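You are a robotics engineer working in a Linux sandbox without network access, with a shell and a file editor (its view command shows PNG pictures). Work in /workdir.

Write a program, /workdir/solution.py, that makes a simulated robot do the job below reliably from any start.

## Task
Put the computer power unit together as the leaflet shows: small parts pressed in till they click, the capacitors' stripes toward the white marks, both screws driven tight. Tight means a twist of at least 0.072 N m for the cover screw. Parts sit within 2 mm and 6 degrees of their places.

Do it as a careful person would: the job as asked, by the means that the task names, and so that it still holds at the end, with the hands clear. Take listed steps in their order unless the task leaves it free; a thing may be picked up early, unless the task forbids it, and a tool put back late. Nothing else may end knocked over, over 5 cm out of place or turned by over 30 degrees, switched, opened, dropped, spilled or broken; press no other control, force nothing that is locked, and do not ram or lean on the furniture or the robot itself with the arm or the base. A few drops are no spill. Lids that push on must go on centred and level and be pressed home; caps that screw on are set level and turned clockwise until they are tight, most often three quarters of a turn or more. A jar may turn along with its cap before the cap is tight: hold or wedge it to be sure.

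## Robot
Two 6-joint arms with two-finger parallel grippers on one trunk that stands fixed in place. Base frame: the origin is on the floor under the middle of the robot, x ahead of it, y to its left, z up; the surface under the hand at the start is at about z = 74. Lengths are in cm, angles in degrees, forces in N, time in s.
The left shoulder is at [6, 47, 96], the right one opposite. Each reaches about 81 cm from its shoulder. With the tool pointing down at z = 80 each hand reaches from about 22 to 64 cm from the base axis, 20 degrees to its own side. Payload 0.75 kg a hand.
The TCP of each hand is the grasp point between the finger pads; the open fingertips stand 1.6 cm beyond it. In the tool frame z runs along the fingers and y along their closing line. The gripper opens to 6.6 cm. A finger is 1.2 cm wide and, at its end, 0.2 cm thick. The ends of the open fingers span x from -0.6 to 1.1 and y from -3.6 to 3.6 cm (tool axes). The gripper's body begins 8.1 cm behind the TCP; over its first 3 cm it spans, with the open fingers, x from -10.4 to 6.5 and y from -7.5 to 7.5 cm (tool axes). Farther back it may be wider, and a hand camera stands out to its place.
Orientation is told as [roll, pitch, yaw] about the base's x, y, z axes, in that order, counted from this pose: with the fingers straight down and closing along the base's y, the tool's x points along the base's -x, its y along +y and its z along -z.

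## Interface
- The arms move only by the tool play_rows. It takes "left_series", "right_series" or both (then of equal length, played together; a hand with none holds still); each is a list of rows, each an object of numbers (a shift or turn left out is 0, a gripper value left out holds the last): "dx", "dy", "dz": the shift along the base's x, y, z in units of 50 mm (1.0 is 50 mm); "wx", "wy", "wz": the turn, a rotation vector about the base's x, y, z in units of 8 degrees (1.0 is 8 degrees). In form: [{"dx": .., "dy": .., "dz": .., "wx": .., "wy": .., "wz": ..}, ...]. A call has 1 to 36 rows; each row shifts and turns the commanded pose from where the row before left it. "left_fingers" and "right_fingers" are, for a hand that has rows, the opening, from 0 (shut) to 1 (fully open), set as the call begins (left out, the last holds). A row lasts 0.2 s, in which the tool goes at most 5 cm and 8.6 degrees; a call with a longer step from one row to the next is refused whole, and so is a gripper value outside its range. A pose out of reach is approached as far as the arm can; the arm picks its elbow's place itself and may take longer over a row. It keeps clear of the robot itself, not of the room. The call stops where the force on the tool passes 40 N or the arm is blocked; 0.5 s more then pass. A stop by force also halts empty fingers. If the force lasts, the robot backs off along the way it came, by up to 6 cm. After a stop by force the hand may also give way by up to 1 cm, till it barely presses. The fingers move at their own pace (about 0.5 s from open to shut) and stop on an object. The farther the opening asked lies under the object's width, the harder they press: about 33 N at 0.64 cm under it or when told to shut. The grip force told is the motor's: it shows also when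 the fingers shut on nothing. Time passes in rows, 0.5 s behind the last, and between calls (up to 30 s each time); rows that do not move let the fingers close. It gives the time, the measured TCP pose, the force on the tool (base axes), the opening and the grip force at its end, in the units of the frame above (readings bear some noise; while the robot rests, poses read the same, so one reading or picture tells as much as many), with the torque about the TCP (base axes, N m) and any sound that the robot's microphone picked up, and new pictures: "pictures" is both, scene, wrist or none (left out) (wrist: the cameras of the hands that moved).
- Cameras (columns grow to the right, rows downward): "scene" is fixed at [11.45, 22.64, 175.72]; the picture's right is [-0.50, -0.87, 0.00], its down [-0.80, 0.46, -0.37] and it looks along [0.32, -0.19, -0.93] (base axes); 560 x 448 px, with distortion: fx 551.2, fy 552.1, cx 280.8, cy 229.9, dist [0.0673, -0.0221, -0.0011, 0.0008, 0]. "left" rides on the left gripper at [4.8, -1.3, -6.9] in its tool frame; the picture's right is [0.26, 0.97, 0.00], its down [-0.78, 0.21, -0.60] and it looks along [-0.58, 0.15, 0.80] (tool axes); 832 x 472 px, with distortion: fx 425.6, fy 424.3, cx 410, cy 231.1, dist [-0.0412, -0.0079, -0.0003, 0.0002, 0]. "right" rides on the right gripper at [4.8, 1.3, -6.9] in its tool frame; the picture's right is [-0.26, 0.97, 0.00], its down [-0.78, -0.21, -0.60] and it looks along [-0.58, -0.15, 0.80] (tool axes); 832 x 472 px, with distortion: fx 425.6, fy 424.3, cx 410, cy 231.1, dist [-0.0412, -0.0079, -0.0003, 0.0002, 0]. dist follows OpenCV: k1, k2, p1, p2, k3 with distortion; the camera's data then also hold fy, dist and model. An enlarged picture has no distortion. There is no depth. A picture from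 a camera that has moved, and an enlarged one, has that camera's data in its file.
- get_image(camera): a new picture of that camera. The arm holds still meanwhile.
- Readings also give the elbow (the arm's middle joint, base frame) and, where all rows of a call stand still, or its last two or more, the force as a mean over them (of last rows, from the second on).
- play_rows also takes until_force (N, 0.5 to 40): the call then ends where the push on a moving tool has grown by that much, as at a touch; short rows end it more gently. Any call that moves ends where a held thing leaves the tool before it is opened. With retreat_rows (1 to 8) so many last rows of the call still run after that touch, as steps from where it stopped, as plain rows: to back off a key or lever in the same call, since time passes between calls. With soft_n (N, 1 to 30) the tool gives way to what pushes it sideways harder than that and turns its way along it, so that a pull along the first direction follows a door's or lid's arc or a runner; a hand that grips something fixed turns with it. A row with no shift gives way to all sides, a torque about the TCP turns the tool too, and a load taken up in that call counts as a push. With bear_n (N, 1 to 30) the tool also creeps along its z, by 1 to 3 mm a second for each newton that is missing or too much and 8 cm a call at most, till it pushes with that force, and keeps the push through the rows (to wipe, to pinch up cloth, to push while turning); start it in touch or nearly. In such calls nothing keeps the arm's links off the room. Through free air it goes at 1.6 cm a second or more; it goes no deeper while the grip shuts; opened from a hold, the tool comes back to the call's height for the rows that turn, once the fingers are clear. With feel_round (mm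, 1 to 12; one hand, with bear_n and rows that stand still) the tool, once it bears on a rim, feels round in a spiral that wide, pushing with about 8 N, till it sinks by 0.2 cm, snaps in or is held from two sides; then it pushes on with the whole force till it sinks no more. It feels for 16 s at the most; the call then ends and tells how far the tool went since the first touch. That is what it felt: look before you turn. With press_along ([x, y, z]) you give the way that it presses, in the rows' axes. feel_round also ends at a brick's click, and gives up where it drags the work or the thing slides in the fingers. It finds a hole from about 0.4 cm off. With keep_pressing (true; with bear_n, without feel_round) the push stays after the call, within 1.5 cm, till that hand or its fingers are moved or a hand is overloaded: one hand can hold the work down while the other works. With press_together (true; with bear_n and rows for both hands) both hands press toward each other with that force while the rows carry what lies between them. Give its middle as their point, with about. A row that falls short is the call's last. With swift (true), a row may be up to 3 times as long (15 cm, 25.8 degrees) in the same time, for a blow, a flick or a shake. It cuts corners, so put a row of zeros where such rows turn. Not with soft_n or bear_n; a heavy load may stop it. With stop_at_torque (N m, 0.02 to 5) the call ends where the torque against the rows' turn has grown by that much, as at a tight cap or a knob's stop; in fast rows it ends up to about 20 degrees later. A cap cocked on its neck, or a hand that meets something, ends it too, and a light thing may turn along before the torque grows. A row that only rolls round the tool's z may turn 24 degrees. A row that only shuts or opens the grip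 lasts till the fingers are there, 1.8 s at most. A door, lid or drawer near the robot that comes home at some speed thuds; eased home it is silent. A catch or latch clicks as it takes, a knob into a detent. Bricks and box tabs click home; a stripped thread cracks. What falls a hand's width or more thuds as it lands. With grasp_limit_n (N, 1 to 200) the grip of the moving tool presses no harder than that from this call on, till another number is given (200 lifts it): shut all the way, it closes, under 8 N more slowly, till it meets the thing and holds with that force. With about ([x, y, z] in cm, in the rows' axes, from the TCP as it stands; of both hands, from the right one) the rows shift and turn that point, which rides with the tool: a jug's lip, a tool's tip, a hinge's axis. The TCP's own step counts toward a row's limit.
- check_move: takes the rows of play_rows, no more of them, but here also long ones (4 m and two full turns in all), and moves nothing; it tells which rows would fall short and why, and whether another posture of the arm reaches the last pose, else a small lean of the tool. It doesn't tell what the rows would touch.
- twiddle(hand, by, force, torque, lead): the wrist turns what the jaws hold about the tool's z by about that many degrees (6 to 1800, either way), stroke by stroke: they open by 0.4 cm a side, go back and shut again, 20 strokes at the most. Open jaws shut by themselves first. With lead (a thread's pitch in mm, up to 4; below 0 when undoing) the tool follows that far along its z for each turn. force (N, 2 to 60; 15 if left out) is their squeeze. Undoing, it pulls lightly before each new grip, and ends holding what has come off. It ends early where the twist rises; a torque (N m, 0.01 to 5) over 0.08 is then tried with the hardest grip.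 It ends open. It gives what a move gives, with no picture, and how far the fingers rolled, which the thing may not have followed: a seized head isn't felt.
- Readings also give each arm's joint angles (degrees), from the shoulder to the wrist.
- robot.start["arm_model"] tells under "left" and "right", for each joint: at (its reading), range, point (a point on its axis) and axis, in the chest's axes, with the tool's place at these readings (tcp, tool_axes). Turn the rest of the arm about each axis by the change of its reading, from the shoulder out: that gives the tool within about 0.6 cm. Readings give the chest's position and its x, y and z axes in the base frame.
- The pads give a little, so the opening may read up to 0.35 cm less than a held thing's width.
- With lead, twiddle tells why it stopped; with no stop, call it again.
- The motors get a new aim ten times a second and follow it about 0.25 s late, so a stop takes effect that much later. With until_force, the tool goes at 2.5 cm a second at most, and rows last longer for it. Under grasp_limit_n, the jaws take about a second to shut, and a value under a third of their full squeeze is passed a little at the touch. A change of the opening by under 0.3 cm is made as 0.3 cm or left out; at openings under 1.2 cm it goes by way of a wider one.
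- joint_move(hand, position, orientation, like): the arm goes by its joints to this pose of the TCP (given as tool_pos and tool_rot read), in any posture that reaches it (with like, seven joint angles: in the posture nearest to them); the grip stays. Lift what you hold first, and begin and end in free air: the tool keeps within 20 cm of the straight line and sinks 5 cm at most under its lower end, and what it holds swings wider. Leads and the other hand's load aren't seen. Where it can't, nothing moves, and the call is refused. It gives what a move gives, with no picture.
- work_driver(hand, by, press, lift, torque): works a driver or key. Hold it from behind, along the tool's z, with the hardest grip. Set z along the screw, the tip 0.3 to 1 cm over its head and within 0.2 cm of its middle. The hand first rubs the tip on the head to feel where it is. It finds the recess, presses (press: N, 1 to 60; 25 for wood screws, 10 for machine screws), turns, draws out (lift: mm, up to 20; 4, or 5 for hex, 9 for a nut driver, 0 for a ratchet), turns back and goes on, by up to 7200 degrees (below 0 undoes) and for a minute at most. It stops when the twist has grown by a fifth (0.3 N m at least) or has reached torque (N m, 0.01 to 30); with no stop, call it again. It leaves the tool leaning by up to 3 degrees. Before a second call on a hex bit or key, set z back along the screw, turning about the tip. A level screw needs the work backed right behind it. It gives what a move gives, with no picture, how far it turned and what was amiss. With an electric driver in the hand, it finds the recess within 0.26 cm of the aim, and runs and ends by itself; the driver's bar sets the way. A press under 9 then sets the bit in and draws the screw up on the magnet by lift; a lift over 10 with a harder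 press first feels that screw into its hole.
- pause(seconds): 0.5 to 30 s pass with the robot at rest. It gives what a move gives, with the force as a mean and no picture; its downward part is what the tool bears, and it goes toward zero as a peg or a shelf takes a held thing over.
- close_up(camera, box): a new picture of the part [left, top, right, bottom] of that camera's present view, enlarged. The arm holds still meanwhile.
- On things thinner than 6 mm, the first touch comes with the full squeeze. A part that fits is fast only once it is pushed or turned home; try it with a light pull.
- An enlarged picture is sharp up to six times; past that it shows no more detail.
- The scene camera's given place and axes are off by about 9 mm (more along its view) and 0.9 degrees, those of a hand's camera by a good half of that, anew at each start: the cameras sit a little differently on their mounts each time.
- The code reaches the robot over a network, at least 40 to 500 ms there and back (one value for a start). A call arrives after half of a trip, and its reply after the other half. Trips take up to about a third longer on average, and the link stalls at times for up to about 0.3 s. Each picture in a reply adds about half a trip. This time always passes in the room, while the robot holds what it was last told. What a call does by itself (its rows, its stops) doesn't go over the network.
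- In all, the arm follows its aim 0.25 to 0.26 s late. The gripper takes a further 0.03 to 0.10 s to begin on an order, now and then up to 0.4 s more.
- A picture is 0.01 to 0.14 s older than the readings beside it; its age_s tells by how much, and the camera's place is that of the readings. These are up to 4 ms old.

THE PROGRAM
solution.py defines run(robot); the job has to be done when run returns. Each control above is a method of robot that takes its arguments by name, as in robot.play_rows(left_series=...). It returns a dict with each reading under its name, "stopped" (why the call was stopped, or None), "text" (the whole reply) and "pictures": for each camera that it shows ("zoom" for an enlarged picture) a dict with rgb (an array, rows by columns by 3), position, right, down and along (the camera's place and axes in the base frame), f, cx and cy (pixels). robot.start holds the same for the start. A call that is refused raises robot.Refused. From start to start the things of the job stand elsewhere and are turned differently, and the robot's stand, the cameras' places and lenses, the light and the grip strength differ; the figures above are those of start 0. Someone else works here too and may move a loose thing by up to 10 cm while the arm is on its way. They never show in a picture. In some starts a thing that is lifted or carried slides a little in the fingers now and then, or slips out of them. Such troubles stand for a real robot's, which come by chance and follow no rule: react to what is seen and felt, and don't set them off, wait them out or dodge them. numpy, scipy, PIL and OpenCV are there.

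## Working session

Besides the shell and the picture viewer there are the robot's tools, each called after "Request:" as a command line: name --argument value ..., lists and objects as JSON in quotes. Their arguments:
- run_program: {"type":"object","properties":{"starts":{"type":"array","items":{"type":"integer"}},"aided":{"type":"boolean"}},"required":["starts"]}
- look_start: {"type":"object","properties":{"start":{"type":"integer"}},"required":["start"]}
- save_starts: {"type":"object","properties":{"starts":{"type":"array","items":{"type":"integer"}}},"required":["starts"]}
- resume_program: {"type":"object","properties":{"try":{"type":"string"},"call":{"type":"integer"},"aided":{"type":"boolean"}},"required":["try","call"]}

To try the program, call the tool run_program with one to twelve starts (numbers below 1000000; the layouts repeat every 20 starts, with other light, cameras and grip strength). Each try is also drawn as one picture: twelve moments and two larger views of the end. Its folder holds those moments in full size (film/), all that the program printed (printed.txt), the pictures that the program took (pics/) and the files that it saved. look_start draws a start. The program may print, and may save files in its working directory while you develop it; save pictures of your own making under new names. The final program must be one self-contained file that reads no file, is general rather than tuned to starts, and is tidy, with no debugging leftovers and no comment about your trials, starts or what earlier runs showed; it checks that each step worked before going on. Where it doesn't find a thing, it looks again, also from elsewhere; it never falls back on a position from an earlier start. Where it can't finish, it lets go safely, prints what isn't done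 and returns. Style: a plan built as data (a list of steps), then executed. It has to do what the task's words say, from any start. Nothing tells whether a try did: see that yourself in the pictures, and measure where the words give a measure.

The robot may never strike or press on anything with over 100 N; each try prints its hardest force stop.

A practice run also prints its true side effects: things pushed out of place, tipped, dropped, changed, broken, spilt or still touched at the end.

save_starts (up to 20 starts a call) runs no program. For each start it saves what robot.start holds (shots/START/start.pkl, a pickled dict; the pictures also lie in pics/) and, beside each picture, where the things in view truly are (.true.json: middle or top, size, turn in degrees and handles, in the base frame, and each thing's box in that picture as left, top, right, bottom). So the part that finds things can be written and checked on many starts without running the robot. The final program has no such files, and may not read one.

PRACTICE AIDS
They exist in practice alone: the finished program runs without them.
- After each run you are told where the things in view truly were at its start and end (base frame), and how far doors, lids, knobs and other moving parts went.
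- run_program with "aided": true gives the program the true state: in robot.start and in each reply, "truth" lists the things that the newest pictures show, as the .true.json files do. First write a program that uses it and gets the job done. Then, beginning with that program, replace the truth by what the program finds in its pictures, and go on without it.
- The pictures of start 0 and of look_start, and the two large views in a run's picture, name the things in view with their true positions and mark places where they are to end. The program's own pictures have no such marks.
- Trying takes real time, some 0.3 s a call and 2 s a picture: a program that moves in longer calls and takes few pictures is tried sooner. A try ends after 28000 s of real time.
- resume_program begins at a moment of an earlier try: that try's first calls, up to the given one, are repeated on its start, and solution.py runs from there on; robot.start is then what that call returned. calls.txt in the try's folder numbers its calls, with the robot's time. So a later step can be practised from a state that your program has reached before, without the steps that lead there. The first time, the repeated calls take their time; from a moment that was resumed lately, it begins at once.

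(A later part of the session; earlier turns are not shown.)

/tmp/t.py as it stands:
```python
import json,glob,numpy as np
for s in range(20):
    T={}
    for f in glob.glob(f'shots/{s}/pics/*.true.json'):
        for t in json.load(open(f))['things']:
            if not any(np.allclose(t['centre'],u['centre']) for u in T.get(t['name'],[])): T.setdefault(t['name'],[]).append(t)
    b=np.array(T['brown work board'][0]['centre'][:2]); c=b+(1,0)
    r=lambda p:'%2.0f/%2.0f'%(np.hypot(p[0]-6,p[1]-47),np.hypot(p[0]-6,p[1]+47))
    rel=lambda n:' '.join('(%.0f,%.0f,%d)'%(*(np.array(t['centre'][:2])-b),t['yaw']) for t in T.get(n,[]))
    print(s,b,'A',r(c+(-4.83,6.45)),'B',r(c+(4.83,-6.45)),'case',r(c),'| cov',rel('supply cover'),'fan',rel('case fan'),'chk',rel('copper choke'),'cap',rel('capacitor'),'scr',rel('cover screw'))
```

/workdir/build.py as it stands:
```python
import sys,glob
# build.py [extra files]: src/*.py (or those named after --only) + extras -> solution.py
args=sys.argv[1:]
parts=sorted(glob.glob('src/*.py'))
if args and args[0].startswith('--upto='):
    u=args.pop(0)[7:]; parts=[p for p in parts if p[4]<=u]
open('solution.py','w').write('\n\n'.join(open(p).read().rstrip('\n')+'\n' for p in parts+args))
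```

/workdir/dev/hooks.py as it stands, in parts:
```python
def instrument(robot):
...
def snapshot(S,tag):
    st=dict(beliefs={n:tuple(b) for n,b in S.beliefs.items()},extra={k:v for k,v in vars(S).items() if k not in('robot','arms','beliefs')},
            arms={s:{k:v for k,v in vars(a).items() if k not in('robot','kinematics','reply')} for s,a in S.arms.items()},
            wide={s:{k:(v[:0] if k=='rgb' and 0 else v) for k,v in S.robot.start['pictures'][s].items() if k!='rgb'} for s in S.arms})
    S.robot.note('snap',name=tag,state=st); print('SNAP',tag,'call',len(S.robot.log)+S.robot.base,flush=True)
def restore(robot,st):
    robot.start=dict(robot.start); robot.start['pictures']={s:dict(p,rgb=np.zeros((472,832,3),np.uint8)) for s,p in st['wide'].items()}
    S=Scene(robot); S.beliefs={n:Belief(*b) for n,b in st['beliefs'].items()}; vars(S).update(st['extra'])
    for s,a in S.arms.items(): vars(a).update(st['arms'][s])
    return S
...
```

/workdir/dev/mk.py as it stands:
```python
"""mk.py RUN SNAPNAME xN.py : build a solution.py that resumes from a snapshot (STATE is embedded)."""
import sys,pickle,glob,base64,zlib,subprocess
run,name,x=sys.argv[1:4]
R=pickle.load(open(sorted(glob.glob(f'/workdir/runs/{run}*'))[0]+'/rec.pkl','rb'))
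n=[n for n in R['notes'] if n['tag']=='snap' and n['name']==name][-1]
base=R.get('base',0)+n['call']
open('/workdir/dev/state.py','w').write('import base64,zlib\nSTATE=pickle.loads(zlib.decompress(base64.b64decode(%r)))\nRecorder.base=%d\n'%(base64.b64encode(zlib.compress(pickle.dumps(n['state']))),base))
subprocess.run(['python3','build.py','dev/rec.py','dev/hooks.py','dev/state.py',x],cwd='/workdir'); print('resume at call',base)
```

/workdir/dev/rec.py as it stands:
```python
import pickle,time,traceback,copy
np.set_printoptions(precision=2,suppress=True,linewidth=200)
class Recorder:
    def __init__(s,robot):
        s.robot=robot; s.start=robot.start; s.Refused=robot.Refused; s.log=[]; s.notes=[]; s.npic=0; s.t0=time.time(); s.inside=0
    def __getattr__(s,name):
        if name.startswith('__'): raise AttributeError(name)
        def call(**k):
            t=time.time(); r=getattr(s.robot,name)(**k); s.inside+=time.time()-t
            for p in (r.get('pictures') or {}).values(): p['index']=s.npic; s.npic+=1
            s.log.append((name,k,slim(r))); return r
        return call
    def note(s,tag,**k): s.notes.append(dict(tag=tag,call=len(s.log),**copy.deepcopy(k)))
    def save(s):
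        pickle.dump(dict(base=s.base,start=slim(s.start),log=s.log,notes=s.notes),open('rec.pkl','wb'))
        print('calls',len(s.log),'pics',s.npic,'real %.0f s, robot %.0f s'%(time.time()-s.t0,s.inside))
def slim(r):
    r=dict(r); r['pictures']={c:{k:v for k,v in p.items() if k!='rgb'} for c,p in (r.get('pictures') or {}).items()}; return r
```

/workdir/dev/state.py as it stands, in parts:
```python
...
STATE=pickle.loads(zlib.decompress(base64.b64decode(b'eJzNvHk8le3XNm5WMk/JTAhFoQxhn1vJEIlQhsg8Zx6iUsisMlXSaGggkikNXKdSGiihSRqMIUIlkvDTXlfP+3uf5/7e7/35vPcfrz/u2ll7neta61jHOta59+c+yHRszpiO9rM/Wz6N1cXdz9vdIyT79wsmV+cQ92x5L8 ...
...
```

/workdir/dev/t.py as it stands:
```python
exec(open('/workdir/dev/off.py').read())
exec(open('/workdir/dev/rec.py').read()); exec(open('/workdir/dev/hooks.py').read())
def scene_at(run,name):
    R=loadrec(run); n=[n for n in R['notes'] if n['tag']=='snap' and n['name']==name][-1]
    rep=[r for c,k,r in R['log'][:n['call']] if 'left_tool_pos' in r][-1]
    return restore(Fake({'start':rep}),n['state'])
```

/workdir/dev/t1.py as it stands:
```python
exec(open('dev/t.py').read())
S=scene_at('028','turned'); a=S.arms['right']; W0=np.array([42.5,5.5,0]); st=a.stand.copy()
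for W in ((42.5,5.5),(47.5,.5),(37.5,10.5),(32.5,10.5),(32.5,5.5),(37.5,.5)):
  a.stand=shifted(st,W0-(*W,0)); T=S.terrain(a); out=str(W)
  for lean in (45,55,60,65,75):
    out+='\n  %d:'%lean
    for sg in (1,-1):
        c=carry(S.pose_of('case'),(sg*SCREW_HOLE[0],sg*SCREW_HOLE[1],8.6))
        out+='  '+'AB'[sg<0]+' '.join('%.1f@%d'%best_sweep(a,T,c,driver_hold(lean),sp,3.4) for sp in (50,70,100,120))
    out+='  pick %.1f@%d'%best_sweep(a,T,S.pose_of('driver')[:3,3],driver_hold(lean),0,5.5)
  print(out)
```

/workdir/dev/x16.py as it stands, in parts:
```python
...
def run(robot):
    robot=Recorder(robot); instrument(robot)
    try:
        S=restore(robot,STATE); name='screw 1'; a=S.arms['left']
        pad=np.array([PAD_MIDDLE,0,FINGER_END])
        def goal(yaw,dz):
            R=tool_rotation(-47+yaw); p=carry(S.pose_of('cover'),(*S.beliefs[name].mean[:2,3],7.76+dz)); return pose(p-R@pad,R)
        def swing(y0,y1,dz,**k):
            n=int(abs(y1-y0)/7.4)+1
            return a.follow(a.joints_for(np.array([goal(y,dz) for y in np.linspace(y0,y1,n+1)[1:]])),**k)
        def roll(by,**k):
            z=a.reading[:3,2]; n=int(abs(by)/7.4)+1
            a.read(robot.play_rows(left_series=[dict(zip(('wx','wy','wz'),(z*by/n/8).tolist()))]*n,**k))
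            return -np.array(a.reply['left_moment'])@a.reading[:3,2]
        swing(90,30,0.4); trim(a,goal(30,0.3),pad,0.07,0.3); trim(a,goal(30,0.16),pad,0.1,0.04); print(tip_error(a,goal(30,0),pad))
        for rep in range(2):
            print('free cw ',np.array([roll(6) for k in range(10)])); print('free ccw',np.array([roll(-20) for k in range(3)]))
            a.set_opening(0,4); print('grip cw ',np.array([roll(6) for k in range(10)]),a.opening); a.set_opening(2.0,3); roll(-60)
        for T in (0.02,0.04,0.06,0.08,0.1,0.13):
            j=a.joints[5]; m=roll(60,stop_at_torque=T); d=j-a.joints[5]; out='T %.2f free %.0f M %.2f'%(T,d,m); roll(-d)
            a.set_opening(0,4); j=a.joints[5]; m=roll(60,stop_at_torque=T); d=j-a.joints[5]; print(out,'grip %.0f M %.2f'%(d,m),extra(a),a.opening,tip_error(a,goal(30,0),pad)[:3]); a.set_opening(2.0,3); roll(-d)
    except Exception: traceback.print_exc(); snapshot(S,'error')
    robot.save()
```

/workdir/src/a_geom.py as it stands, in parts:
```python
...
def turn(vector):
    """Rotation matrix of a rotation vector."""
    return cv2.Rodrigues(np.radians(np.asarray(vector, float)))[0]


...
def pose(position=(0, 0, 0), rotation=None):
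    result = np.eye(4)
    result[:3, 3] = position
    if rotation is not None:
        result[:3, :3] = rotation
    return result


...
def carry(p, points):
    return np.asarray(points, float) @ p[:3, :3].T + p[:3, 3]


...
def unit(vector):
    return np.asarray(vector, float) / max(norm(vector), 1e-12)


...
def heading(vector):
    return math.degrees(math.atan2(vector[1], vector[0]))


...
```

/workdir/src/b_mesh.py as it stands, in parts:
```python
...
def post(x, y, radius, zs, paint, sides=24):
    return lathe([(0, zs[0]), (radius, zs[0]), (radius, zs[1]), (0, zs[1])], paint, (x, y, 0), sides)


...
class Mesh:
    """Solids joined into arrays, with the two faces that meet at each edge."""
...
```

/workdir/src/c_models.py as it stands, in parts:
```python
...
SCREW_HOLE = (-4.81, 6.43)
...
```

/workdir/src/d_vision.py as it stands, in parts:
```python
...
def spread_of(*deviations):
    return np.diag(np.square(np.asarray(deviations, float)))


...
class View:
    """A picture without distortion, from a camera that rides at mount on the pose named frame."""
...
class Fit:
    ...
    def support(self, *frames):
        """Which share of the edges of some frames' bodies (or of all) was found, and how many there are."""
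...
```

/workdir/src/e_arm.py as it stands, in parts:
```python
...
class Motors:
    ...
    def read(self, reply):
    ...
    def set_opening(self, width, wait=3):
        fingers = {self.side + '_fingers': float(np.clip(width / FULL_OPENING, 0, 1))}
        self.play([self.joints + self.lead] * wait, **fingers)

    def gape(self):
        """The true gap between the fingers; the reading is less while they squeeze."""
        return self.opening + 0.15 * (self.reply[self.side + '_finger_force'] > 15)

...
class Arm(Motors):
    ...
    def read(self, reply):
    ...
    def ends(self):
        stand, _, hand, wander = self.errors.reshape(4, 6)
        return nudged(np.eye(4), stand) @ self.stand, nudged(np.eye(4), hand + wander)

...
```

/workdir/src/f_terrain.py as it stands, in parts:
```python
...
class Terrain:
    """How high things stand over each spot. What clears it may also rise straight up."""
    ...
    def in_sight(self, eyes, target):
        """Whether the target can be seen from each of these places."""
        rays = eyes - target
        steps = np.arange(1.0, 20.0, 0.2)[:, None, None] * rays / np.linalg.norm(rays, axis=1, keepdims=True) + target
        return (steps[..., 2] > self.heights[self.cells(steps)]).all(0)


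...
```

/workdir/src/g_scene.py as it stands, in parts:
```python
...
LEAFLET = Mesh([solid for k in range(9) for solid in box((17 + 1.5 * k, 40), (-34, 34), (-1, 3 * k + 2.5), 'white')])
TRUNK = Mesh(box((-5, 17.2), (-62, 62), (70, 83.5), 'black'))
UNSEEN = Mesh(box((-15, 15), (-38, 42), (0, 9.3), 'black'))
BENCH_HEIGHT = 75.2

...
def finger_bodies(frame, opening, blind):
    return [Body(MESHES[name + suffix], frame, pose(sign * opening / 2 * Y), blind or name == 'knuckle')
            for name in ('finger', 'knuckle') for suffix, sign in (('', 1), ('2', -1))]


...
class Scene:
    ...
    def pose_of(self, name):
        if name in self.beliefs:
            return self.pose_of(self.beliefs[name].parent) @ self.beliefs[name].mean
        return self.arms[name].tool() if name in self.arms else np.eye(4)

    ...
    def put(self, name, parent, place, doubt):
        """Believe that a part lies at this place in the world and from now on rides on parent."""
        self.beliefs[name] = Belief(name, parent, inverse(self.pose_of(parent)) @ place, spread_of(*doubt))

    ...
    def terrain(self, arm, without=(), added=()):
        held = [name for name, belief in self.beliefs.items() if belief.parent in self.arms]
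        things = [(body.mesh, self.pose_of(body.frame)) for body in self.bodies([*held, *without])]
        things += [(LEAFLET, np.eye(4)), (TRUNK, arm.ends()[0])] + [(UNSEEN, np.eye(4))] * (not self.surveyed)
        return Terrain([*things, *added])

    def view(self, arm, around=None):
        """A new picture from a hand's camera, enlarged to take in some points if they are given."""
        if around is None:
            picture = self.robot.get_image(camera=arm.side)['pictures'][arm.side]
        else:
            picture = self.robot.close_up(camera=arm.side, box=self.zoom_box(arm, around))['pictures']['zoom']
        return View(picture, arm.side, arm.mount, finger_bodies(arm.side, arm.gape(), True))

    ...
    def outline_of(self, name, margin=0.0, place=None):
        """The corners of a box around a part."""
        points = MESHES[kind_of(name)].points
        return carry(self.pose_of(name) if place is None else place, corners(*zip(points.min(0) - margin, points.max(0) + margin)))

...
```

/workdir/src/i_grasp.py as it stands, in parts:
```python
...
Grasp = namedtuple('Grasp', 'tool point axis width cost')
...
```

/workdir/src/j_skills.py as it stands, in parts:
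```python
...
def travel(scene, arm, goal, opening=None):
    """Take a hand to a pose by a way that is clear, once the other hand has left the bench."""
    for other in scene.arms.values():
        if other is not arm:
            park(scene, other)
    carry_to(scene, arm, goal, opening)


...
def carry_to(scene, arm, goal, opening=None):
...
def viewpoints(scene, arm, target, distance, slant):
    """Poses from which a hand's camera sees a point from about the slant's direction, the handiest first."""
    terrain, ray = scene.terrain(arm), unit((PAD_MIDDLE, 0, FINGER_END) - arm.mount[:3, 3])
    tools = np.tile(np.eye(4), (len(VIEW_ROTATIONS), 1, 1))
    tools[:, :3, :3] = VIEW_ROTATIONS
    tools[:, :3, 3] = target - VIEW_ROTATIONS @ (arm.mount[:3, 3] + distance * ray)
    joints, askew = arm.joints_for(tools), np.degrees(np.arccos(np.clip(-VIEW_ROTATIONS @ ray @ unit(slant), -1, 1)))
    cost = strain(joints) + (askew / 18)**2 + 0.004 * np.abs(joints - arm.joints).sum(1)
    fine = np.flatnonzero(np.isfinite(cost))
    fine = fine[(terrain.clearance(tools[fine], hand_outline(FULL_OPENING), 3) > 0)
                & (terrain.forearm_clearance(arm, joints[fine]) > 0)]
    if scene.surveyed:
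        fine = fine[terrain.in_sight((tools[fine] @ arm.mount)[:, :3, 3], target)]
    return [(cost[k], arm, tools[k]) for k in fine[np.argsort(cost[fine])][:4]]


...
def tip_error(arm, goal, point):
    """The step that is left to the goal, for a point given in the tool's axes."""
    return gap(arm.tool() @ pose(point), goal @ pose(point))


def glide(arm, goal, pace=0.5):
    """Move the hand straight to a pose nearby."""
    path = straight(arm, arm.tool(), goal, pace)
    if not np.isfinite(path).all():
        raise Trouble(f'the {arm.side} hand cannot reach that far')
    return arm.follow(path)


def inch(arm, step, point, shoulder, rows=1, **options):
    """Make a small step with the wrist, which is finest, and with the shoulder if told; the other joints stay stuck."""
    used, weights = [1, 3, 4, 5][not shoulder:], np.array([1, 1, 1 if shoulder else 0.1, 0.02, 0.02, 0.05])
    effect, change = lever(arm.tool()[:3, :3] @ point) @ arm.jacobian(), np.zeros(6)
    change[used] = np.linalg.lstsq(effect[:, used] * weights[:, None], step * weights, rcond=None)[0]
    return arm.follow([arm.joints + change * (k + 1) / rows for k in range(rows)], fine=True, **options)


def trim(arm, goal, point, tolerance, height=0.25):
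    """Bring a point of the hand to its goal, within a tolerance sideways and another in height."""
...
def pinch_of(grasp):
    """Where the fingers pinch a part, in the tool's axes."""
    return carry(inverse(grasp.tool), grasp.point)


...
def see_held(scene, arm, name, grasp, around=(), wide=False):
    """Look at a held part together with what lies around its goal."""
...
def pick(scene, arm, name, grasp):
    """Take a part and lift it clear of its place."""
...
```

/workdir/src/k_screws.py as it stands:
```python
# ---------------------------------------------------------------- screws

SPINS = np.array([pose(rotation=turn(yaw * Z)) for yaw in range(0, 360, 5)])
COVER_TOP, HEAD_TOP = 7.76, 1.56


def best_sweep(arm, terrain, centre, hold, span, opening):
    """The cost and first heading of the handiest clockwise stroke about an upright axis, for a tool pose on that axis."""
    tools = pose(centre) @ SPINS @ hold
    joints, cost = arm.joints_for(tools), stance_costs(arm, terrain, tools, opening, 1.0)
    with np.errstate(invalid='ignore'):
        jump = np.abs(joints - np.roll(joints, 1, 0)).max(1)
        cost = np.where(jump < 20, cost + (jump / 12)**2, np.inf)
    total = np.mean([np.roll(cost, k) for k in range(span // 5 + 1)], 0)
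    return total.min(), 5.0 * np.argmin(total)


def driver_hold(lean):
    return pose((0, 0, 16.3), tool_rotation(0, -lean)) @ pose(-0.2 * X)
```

```bash
cd /workdir && export OMP_NUM_THREADS=1 OPENBLAS_NUM_THREADS=1 && python3 - <<'EOF'
s=open('dev/x16.py').read()
i=s.index("        swing(90,30,0.4)"); j=s.index("    except Exception")
s=s[:i]+"""        swing(90,30,0.4)
        for T,dz,w in ((0.05,0.13,0),(0.08,0.13,0),(0.11,0.13,0),(0.15,0.13,0),(0.2,0.13,0),(0.03,0.13,1.2),(0.05,0.0,1.2),(0.11,0.0,0),(0.15,0,0)):
            glide(a,goal(30,0.6)); trim(a,goal(30,0.4),pad,0.07,0.3); e=trim(a,goal(30,dz+0.03*(dz>0)),pad,0.1,0.04) if dz else inch(a,tip_error(a,goal(30,-0.15),pad),pad,True,2,touching=True)
            a.set_opening(w,4); e=tip_error(a,goal(30,0),pad)[:3]; j=a.joints[5]; ok=swing(30,-30,dz,touching=True,stop_at_torque=T)
            print(T,w,e,'turned %.0f'%(j-a.joints[5]),ok,a.opening,'M %.2f'%a.reply['left_moment'][2],tip_error(a,goal(30,0),pad)[:3]); a.set_opening(2.0,3)
"""+s[j:]
open('dev/x16.py','w').write(s)
EOF
python3 dev/mk.py 028 turned dev/x16.py
```

```text
resume at call 754
```

Request:
resume_program --try "028_start0" --call 754

```text
start 0: the program ran to its end; ended at 1947 s after 108 calls; force stops 0; side effects: psu cover is still touched; picture: runs/030_start0/film.png
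truly, at the start (base frame, cm): supply board middle [48.5, 22.6, 78.6], turned -90.0 degrees; case fan middle [35.4, 37.4, 79.2], turned 164.0 degrees; supply cover middle [47.4, -17.9, 79.8], turned 69.0 degrees; ceramic fuse middle [31.0, 22.5, 76.3], turned -90.0 degrees; copper choke middle [43.6, 37.6, 75.8], turned -58.0 degrees; control card middle [31.0, 32.0, 77.8], turned -90.0 degrees; capacitor middle [32.5, -3.2, 76.3], turned 76.0 degrees; capacitor middle [52.4, 41.1, 76.3], turned -55.0 degrees; cover screw middle [37.7, -4.1, 75.5], turned -167.0 degrees; cover screw middle [35.2, -19.8, 75.5], turned 155.0 degrees; cross screwdriver middle [33.8, -25.9, 85.4], turned -115.0 degrees; steel supply case middle [43.5, 5.4, 79.3], turned -90.0 degrees; brown work board middle [42.5, 5.5, 78.3], turned -90.0 degrees; power unit leaflet middle [72.1, 3.7, 87.3], turned -86.0 degrees
truly, at the end (base frame, cm): supply cover middle [43.4, 5.4, 80.5], turned 90.0 degrees; cover screw middle [37.7, -4.1, 75.5], turned -167.0 degrees; cover screw middle [38.7, 11.8, 83.3], turned 7.0 degrees; steel supply case middle [43.5, 5.3, 79.3], turned -90.0 degrees; brown work board middle [42.5, 5.5, 78.3], turned -90.0 degrees; power unit leaflet middle [72.1, 3.7, 87.3], turned -86.0 degrees; cross screwdriver middle [33.8, -25.9, 85.4], turned -115.0 degrees
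0.05 0 [-0.02 -0.01 -0.18] turned 60 True 0.78 M 0.24 [-0.   -0.14 -0.23]
0.08 0 [-0.1   0.   -0.17] turned 61 True 0.78 M 0.11 [ 0.02 -0.23 -0.23]
0.11 0 [ 0.04 -0.04 -0.17] turned 61 True 0.78 M 0.13 [-0.05  0.01 -0.22]
    trim 6 [ 0.   -0.06 -0.1  -0.02  0.3   0.66]
0.15 0 [-0.02 -0.03 -0.12] turned 61 True 0.78 M 0.12 [-0.02 -0.12 -0.14]
0.2 0 [-0.05  0.02 -0.18] turned 61 True 0.75 M 0.25 [-0.03 -0.17 -0.23]
    trim 9 [ 0.06 -0.12  0.01 -1.05  0.37  0.46]
0.03 1.2 [ 0.06 -0.12 -0.18] turned 60 True 1.26 M 0.07 [ 0.09  0.11 -0.13]
0.05 1.2 [-0.08  0.   -0.11] turned 61 True 1.26 M 0.17 [ 0.12  0.12 -0.13]
0.11 0 [-0.09  0.04 -0.13] turned 61 True 0.78 M 0.19 [-0.05  0.09 -0.13]
    trim 9 [ 0.01  0.06 -0.21  0.29  1.13 -0.15]
0.15 0 [-0.07  0.05 -0.14] turned 61 True 0.78 M 0.12 [-0.03  0.02 -0.15]
calls 108 pics 0 real 289 s, robot 289 s
```

```bash
cd /workdir && export OMP_NUM_THREADS=1 OPENBLAS_NUM_THREADS=1 && sed -i 's/tool_rotation(0, -lean)/tool_rotation(0, lean)/' src/k_screws.py && sed -i 's/(45,55,60,65,75)/(25,35,45,55,65,75)/; s/(50,70,100,120)/(50,70,90,110,130)/' dev/t1.py && python3 dev/t1.py | sed 's/inf@0/-/g'
```

```text
(42.5, 5.5)
  25:  A- - - - -  B- - - - -  pick 0.2@335
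  35:  A- - - - -  B0.3@60 0.3@80 0.3@95 - -  pick 0.1@300
  45:  A0.4@85 0.6@95 - - -  B0.4@45 0.5@70 0.4@95 0.5@105 -  pick 0.1@300
  55:  A0.8@70 0.7@95 - - -  B0.6@40 - - - -  pick 0.1@170
  65:  A- - - - -  B0.6@110 - - - -  pick 0.1@160
  75:  A- - - - -  B0.8@115 - - - -  pick 0.2@290
(47.5, 0.5)
  25:  A- - - - -  B- - - - -  pick 0.2@335
  35:  A0.6@80 - - - -  B0.3@55 0.3@75 0.4@85 - -  pick 0.1@300
  45:  A0.5@70 0.4@90 - - -  B0.4@40 0.5@75 0.4@85 0.5@95 -  pick 0.1@300
  55:  A0.8@55 0.8@90 0.8@100 - -  B0.6@30 - - - -  pick 0.1@135
  65:  A- - - - -  B0.6@105 - - - -  pick 0.2@145
  75:  A- - - - -  B0.9@25 - - - -  pick 0.2@135
(37.5, 10.5)
  25:  A- - - - -  B- - - - -  pick 0.1@335
  35:  A- - - - -  B0.3@70 0.3@90 - - -  pick 0.1@300
  45:  A- - - - -  B0.4@55 0.5@90 0.4@100 0.5@110 -  pick 0.1@300
  55:  A0.7@90 0.8@100 - - -  B0.6@45 - - - -  pick 0.1@185
  65:  A- - - - -  B0.6@115 - - - -  pick 0.1@295
  75:  A- - - - -  B0.8@40 - - - -  pick 0.2@300
(32.5, 10.5)
  25:  A- - - - -  B0.2@75 0.2@90 0.3@105 - -  pick 0.1@335
  35:  A- - - - -  B0.3@55 0.3@75 0.3@105 0.3@115 -  pick 0.1@300
  45:  A0.4@95 0.7@105 - - -  B0.4@45 0.5@65 0.5@100 0.5@115 0.5@125  pick 0.1@300
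  55:  A0.8@80 0.7@105 - - -  B0.4@45 - - - -  pick 0.1@185
  65:  A- - - - -  B0.5@125 - - - -  pick 0.1@295
  75:  A- - - - -  B0.7@40 - - - -  pick 0.1@305
(32.5, 5.5)
  25:  A- - - - -  B0.2@35 0.2@55 0.2@75 0.2@100 0.2@120  pick 0.1@335
  35:  A0.3@80 0.3@105 0.4@115 - -  B0.2@35 0.3@50 0.3@70 0.3@110 0.3@120  pick 0.1@300
  45:  A0.4@70 0.5@105 0.4@115 0.5@125 -  B0.3@30 0.4@45 0.6@65 0.5@105 0.5@120  pick 0.1@300
  55:  A0.6@60 - - - -  B0.4@35 0.5@45 - - -  pick 0.1@185
  65:  A0.6@130 - - - -  B0.5@30 0.6@140 - - -  pick 0.1@180
  75:  A0.8@55 - - - -  B0.6@30 0.8@40 - - -  pick 0.1@295
(37.5, 0.5)
  25:  A0.2@85 0.3@95 0.3@105 - -  B0.2@25 0.2@45 0.2@65 0.2@85 0.2@110  pick 0.2@335
  35:  A0.3@60 0.3@85 0.3@110 0.3@120 -  B0.2@25 0.3@40 0.3@60 0.3@95 0.3@115  pick 0.1@300
  45:  A0.4@55 0.5@75 0.5@105 0.5@120 0.5@130  B0.3@25 0.4@35 0.5@55 0.5@100 0.5@115  pick 0.1@300
  55:  A0.4@50 - - - -  B0.4@25 0.5@35 - - -  pick 0.1@175
  65:  A0.5@130 - - - -  B0.5@25 0.6@35 - - -  pick 0.1@165
  75:  A0.7@45 - - - -  B0.6@20 0.8@35 - - -  pick 0.1@155
```

```bash
cd /workdir && export OMP_NUM_THREADS=1 OPENBLAS_NUM_THREADS=1 && python3 - <<'EOF'
s=open('src/g_scene.py').read()
s=s.replace("""        things += [(LEAFLET, np.eye(4)), (TRUNK, arm.ends()[0])] + [(UNSEEN, np.eye(4))] * (not self.surveyed)
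        return Terrain([*things, *added])""","""        things += [(LEAFLET, np.eye(4)), (TRUNK, arm.ends()[0])] + [(UNSEEN, np.eye(4))] * (not self.surveyed)
        if 'driver' in held and 'driver' not in without and self.beliefs['driver'].parent != arm.side:
            things.append((ELBOW_ROOM, self.pose_of('driver')))
        return Terrain([*things, *added])""")
s=s.replace("BENCH_HEIGHT = 75.2","ELBOW_ROOM = Mesh(post(0, 0, 8.0, (0, 30), 'black'))\nBENCH_HEIGHT = 75.2")
s=s.replace("""        return View(picture, arm.side, arm.mount, finger_bodies(arm.side, arm.gape(), True))""","""        fingers = [body for hand in self.arms.values() for body in finger_bodies(hand.side, hand.gape(), True)]
        return View(picture, arm.side, arm.mount, fingers)""")
open('src/g_scene.py','w').write(s)
s=open('src/j_skills.py').read()
s=s.replace("fine = fine[terrain.in_sight(","fine = fine[scene.terrain(arm, ['driver'] * (scene.beliefs['driver'].parent != 'world')).in_sight(")
open('src/j_skills.py','w').write(s)
EOF
cat > dev/x17.py <<'EOF'
def extra(a): return [l[:90] for l in a.reply['text'].split('\n') if not l.startswith(('left','right','time','chest','stops so'))]
def truth(robot):
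    T=robot.log[-1][2].get('truth') or []
    return [(t['name'][-6:],t['centre'],t['yaw'],t['tilt']) for t in T if 'screw' in t['name'] and t['centre'][2]>80]
def run(robot):
    robot=Recorder(robot); instrument(robot)
    try:
        S=restore(robot,STATE); name='screw 1'; a=S.arms['right']; L=S.arms['left']
        S.put(name,'cover',S.pose_of('cover')@pose((SCREW_HOLE[0]*-1,SCREW_HOLE[1]*-1,7.76-1.18)),(.03,.03,.03,.5,.5,.5))
        head=lambda: carry(S.pose_of(name),(0,0,HEAD_TOP))
        hold=driver_hold(50); c,az=best_sweep(a,S.terrain(a),S.pose_of('driver')[:3,3],hold,0,5.5)
        spin=turn((az-heading(S.pose_of('driver')[:3,0]))*Z); t=pose(rotation=spin)@hold
        grasp=Grasp(t,np.array([0,0,16.3]),t[:3,1],3.3,0)
        pick(S,a,'driver',grasp); print(pinch_of(grasp),truth(robot))
        S.beliefs['driver']=S.beliefs['driver']._replace(mean=S.beliefs['driver'].mean)
        c,az=best_sweep(a,S.terrain(a),head(),hold,80,3.4); print('sweep',c,az)
        def goal(az,dz):
            inh=S.beliefs['driver'].mean; up=inh[:3,2]; y=unit(Y-up*up[1]); Rr=turn(az*Z)@np.array([np.cross(y,up),y,up])
            return pose(head()+dz*Z-Rr@inh[:3,3],Rr)
        travel(S,a,goal(az,2.0)); see_held(S,a,'driver',grasp,wide=True)
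        S.x=dict(az=az,grasp=tuple(grasp)); snapshot(S,'hover')
        ch=[]
        for z in range(0,360,30):
            v=viewpoints(S,L,head(),28,turn(z*Z)@X+Z)
            if v: ch.append((v[0][0],z,v[0][2]))
        print([(round(c[0],1),c[1]) for c in ch])
        way=lambda c: unit((c[2]@L.mount)[:3,3]-head())
        p,q=min(((p,q) for p in ch for q in ch if way(p)@way(q)<0.8 and p[0]>=q[0]),key=lambda pq:pq[0][0]+pq[1][0])
        def look(wide):
            b=S.beliefs['driver']; tip=S.pose_of('driver')[:3,3]
            f=S.look(L,np.vstack([S.outline_of(name,1.0),tip+3*Z]),wide); print('  drv',np.array(f.support('driver')),np.array(f.support(name)),np.array(f.support('cover')),'moved',S.pose_of('driver')[:3,3]-tip,'tip-head',S.pose_of('driver')[:3,3]-head(),truth(robot))
        b=S.beliefs['driver']; S.beliefs['driver']=b._replace(spread=b.spread+spread_of(.2,.2,.2,.5,.5,.1))
        for c in (p,q): carry_to(S,L,c[2]); look(True)
        tip=lambda: S.beliefs['driver'].mean[:3,3]
        glide(a,goal(az,0.6)); trim(a,goal(az,0.4),tip(),0.1,0.2); look(False); trim(a,goal(az,0.3),tip(),0.05,0.2); look(False)
        snapshot(S,'above')
    except Exception: traceback.print_exc(); snapshot(S,'error')
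    robot.save()
EOF
python3 dev/mk.py 028 turned dev/x17.py
```

```text
resume at call 754
```

Request:
resume_program --try "028_start0" --call 754 --aided true

```text
start 0: the program ran to its end; ended at 1699 s after 25 calls; force stops 0; side effects: psu driver is still touched; picture: runs/031_start0/film.png
truly, at the start (base frame, cm): supply board middle [48.5, 22.6, 78.6], turned -90.0 degrees; case fan middle [35.4, 37.4, 79.2], turned 164.0 degrees; supply cover middle [47.4, -17.9, 79.8], turned 69.0 degrees; ceramic fuse middle [31.0, 22.5, 76.3], turned -90.0 degrees; copper choke middle [43.6, 37.6, 75.8], turned -58.0 degrees; control card middle [31.0, 32.0, 77.8], turned -90.0 degrees; capacitor middle [32.5, -3.2, 76.3], turned 76.0 degrees; capacitor middle [52.4, 41.1, 76.3], turned -55.0 degrees; cover screw middle [37.7, -4.1, 75.5], turned -167.0 degrees; cover screw middle [35.2, -19.8, 75.5], turned 155.0 degrees; cross screwdriver middle [33.8, -25.9, 85.4], turned -115.0 degrees; steel supply case middle [43.5, 5.4, 79.3], turned -90.0 degrees; brown work board middle [42.5, 5.5, 78.3], turned -90.0 degrees; power unit leaflet middle [72.1, 3.7, 87.3], turned -86.0 degrees
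truly, at the end (base frame, cm): supply board middle [43.4, 6.1, 78.3], turned -90.0 degrees; supply cover middle [43.4, 5.5, 80.5], turned 90.0 degrees; copper choke middle [42.8, 9.1, 78.1], turned 90.0 degrees; capacitor middle [47.7, 8.8, 78.3], turned -91.0 degrees; capacitor middle [47.7, 5.3, 78.3], turned -90.0 degrees; cover screw middle [37.7, -4.1, 75.5], turned -167.0 degrees; cover screw middle [38.7, 11.9, 83.3], turned 10.0 degrees; cross screwdriver middle [38.7, 12.7, 94.6], turned 91.0 degrees; steel supply case middle [43.5, 5.4, 79.3], turned -90.0 degrees; brown work board middle [42.5, 5.5, 78.3], turned -90.0 degrees; power unit leaflet middle [72.1, 3.7, 87.3], turned -86.0 degrees
  resting driver [  0.52 383.9 ] bg [0. 0.]
  resting driver [  0.55 175.2 ] bg [0. 0.]
  grip 3.16 32.9
  held driver [  0.65 177.9 ] [ 0.8   0.09 -1.13 -0.56  4.41 -0.24] bg [0. 0.]
[0.2 0.  0. ] [(' screw', [38.7, 11.9, 83.3], 10.0, 0), ('driver', [33.9, -26.0, 88.3], -121.0, 86)]
sweep 0.6140885992093139 100.0
  held driver [  0.67 312.9 ] [ 0.05  0.01 -0.07 -0.15  0.19 -0.09] bg [ 0.9  45.15]
SNAP hover call 769
[(np.float64(6.1), 0), (np.float64(2.7), 30), (np.float64(2.0), 60), (np.float64(1.8), 90), (np.float64(1.9), 120), (np.float64(1.9), 150), (np.float64(2.2), 180), (np.float64(2.2), 210), (np.float64(2.6), 240), (np.float64(5.2), 270), (np.float64(10.9), 300), (np.float64(12.6), 330)]
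  drv [  0.42 154.6 ] [ 0.73 25.9 ] [  0.7 585.2] moved [ 0.08  0.21 -0.03] tip-head [-0.34 -0.55  1.05] [(' screw', [38.7, 11.9, 83.3], 10.0, 0), ('driver', [38.6, 12.5, 95.2], 91.0, 83)]
  drv [  0.83 148.2 ] [ 0.76 29.4 ] [  0.78 386.6 ] moved [ 0.05 -0.02  0.  ] tip-head [-0.21 -0.54  0.99] [(' screw', [38.7, 11.9, 83.3], 10.0, 0), ('driver', [38.7, 12.4, 95.1], 92.0, 83)]
  drv [ 0.51 73.5 ] [ 0.68 23.8 ] [  0.83 243.25] moved [-0.  0. -0.] tip-head [0.03 0.03 0.29] [(' screw', [38.7, 11.9, 83.3], 10.0, 0), ('driver', [38.7, 12.7, 94.5], 91.0, 81)]
  drv [ 0.49 73.5 ] [ 0.67 23.8 ] [  0.84 241.6 ] moved [-0.  0. -0.] tip-head [0.03 0.03 0.28] [(' screw', [38.7, 11.9, 83.3], 10.0, 0), ('driver', [38.7, 12.7, 94.6], 91.0, 81)]
SNAP above call 779
calls 25 pics 12 real 59 s, robot 54 s
```

```bash
cd /workdir; ls; ls runs | tail -5; wc -l src/*.py
```

```text
build.py
dev
lv.py
mont.py
pics
runs
shots
solution.py
src
start0
tab.py
v
027_start0
028_start0
029_start0
030_start0
031_start0
  128 src/a_geom.py
  110 src/b_mesh.py
  174 src/c_models.py
  361 src/d_vision.py
  156 src/e_arm.py
  152 src/f_terrain.py
  183 src/g_scene.py
  204 src/h_search.py
  116 src/i_grasp.py
  345 src/j_skills.py
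   19 src/k_screws.py
 1948 total
```

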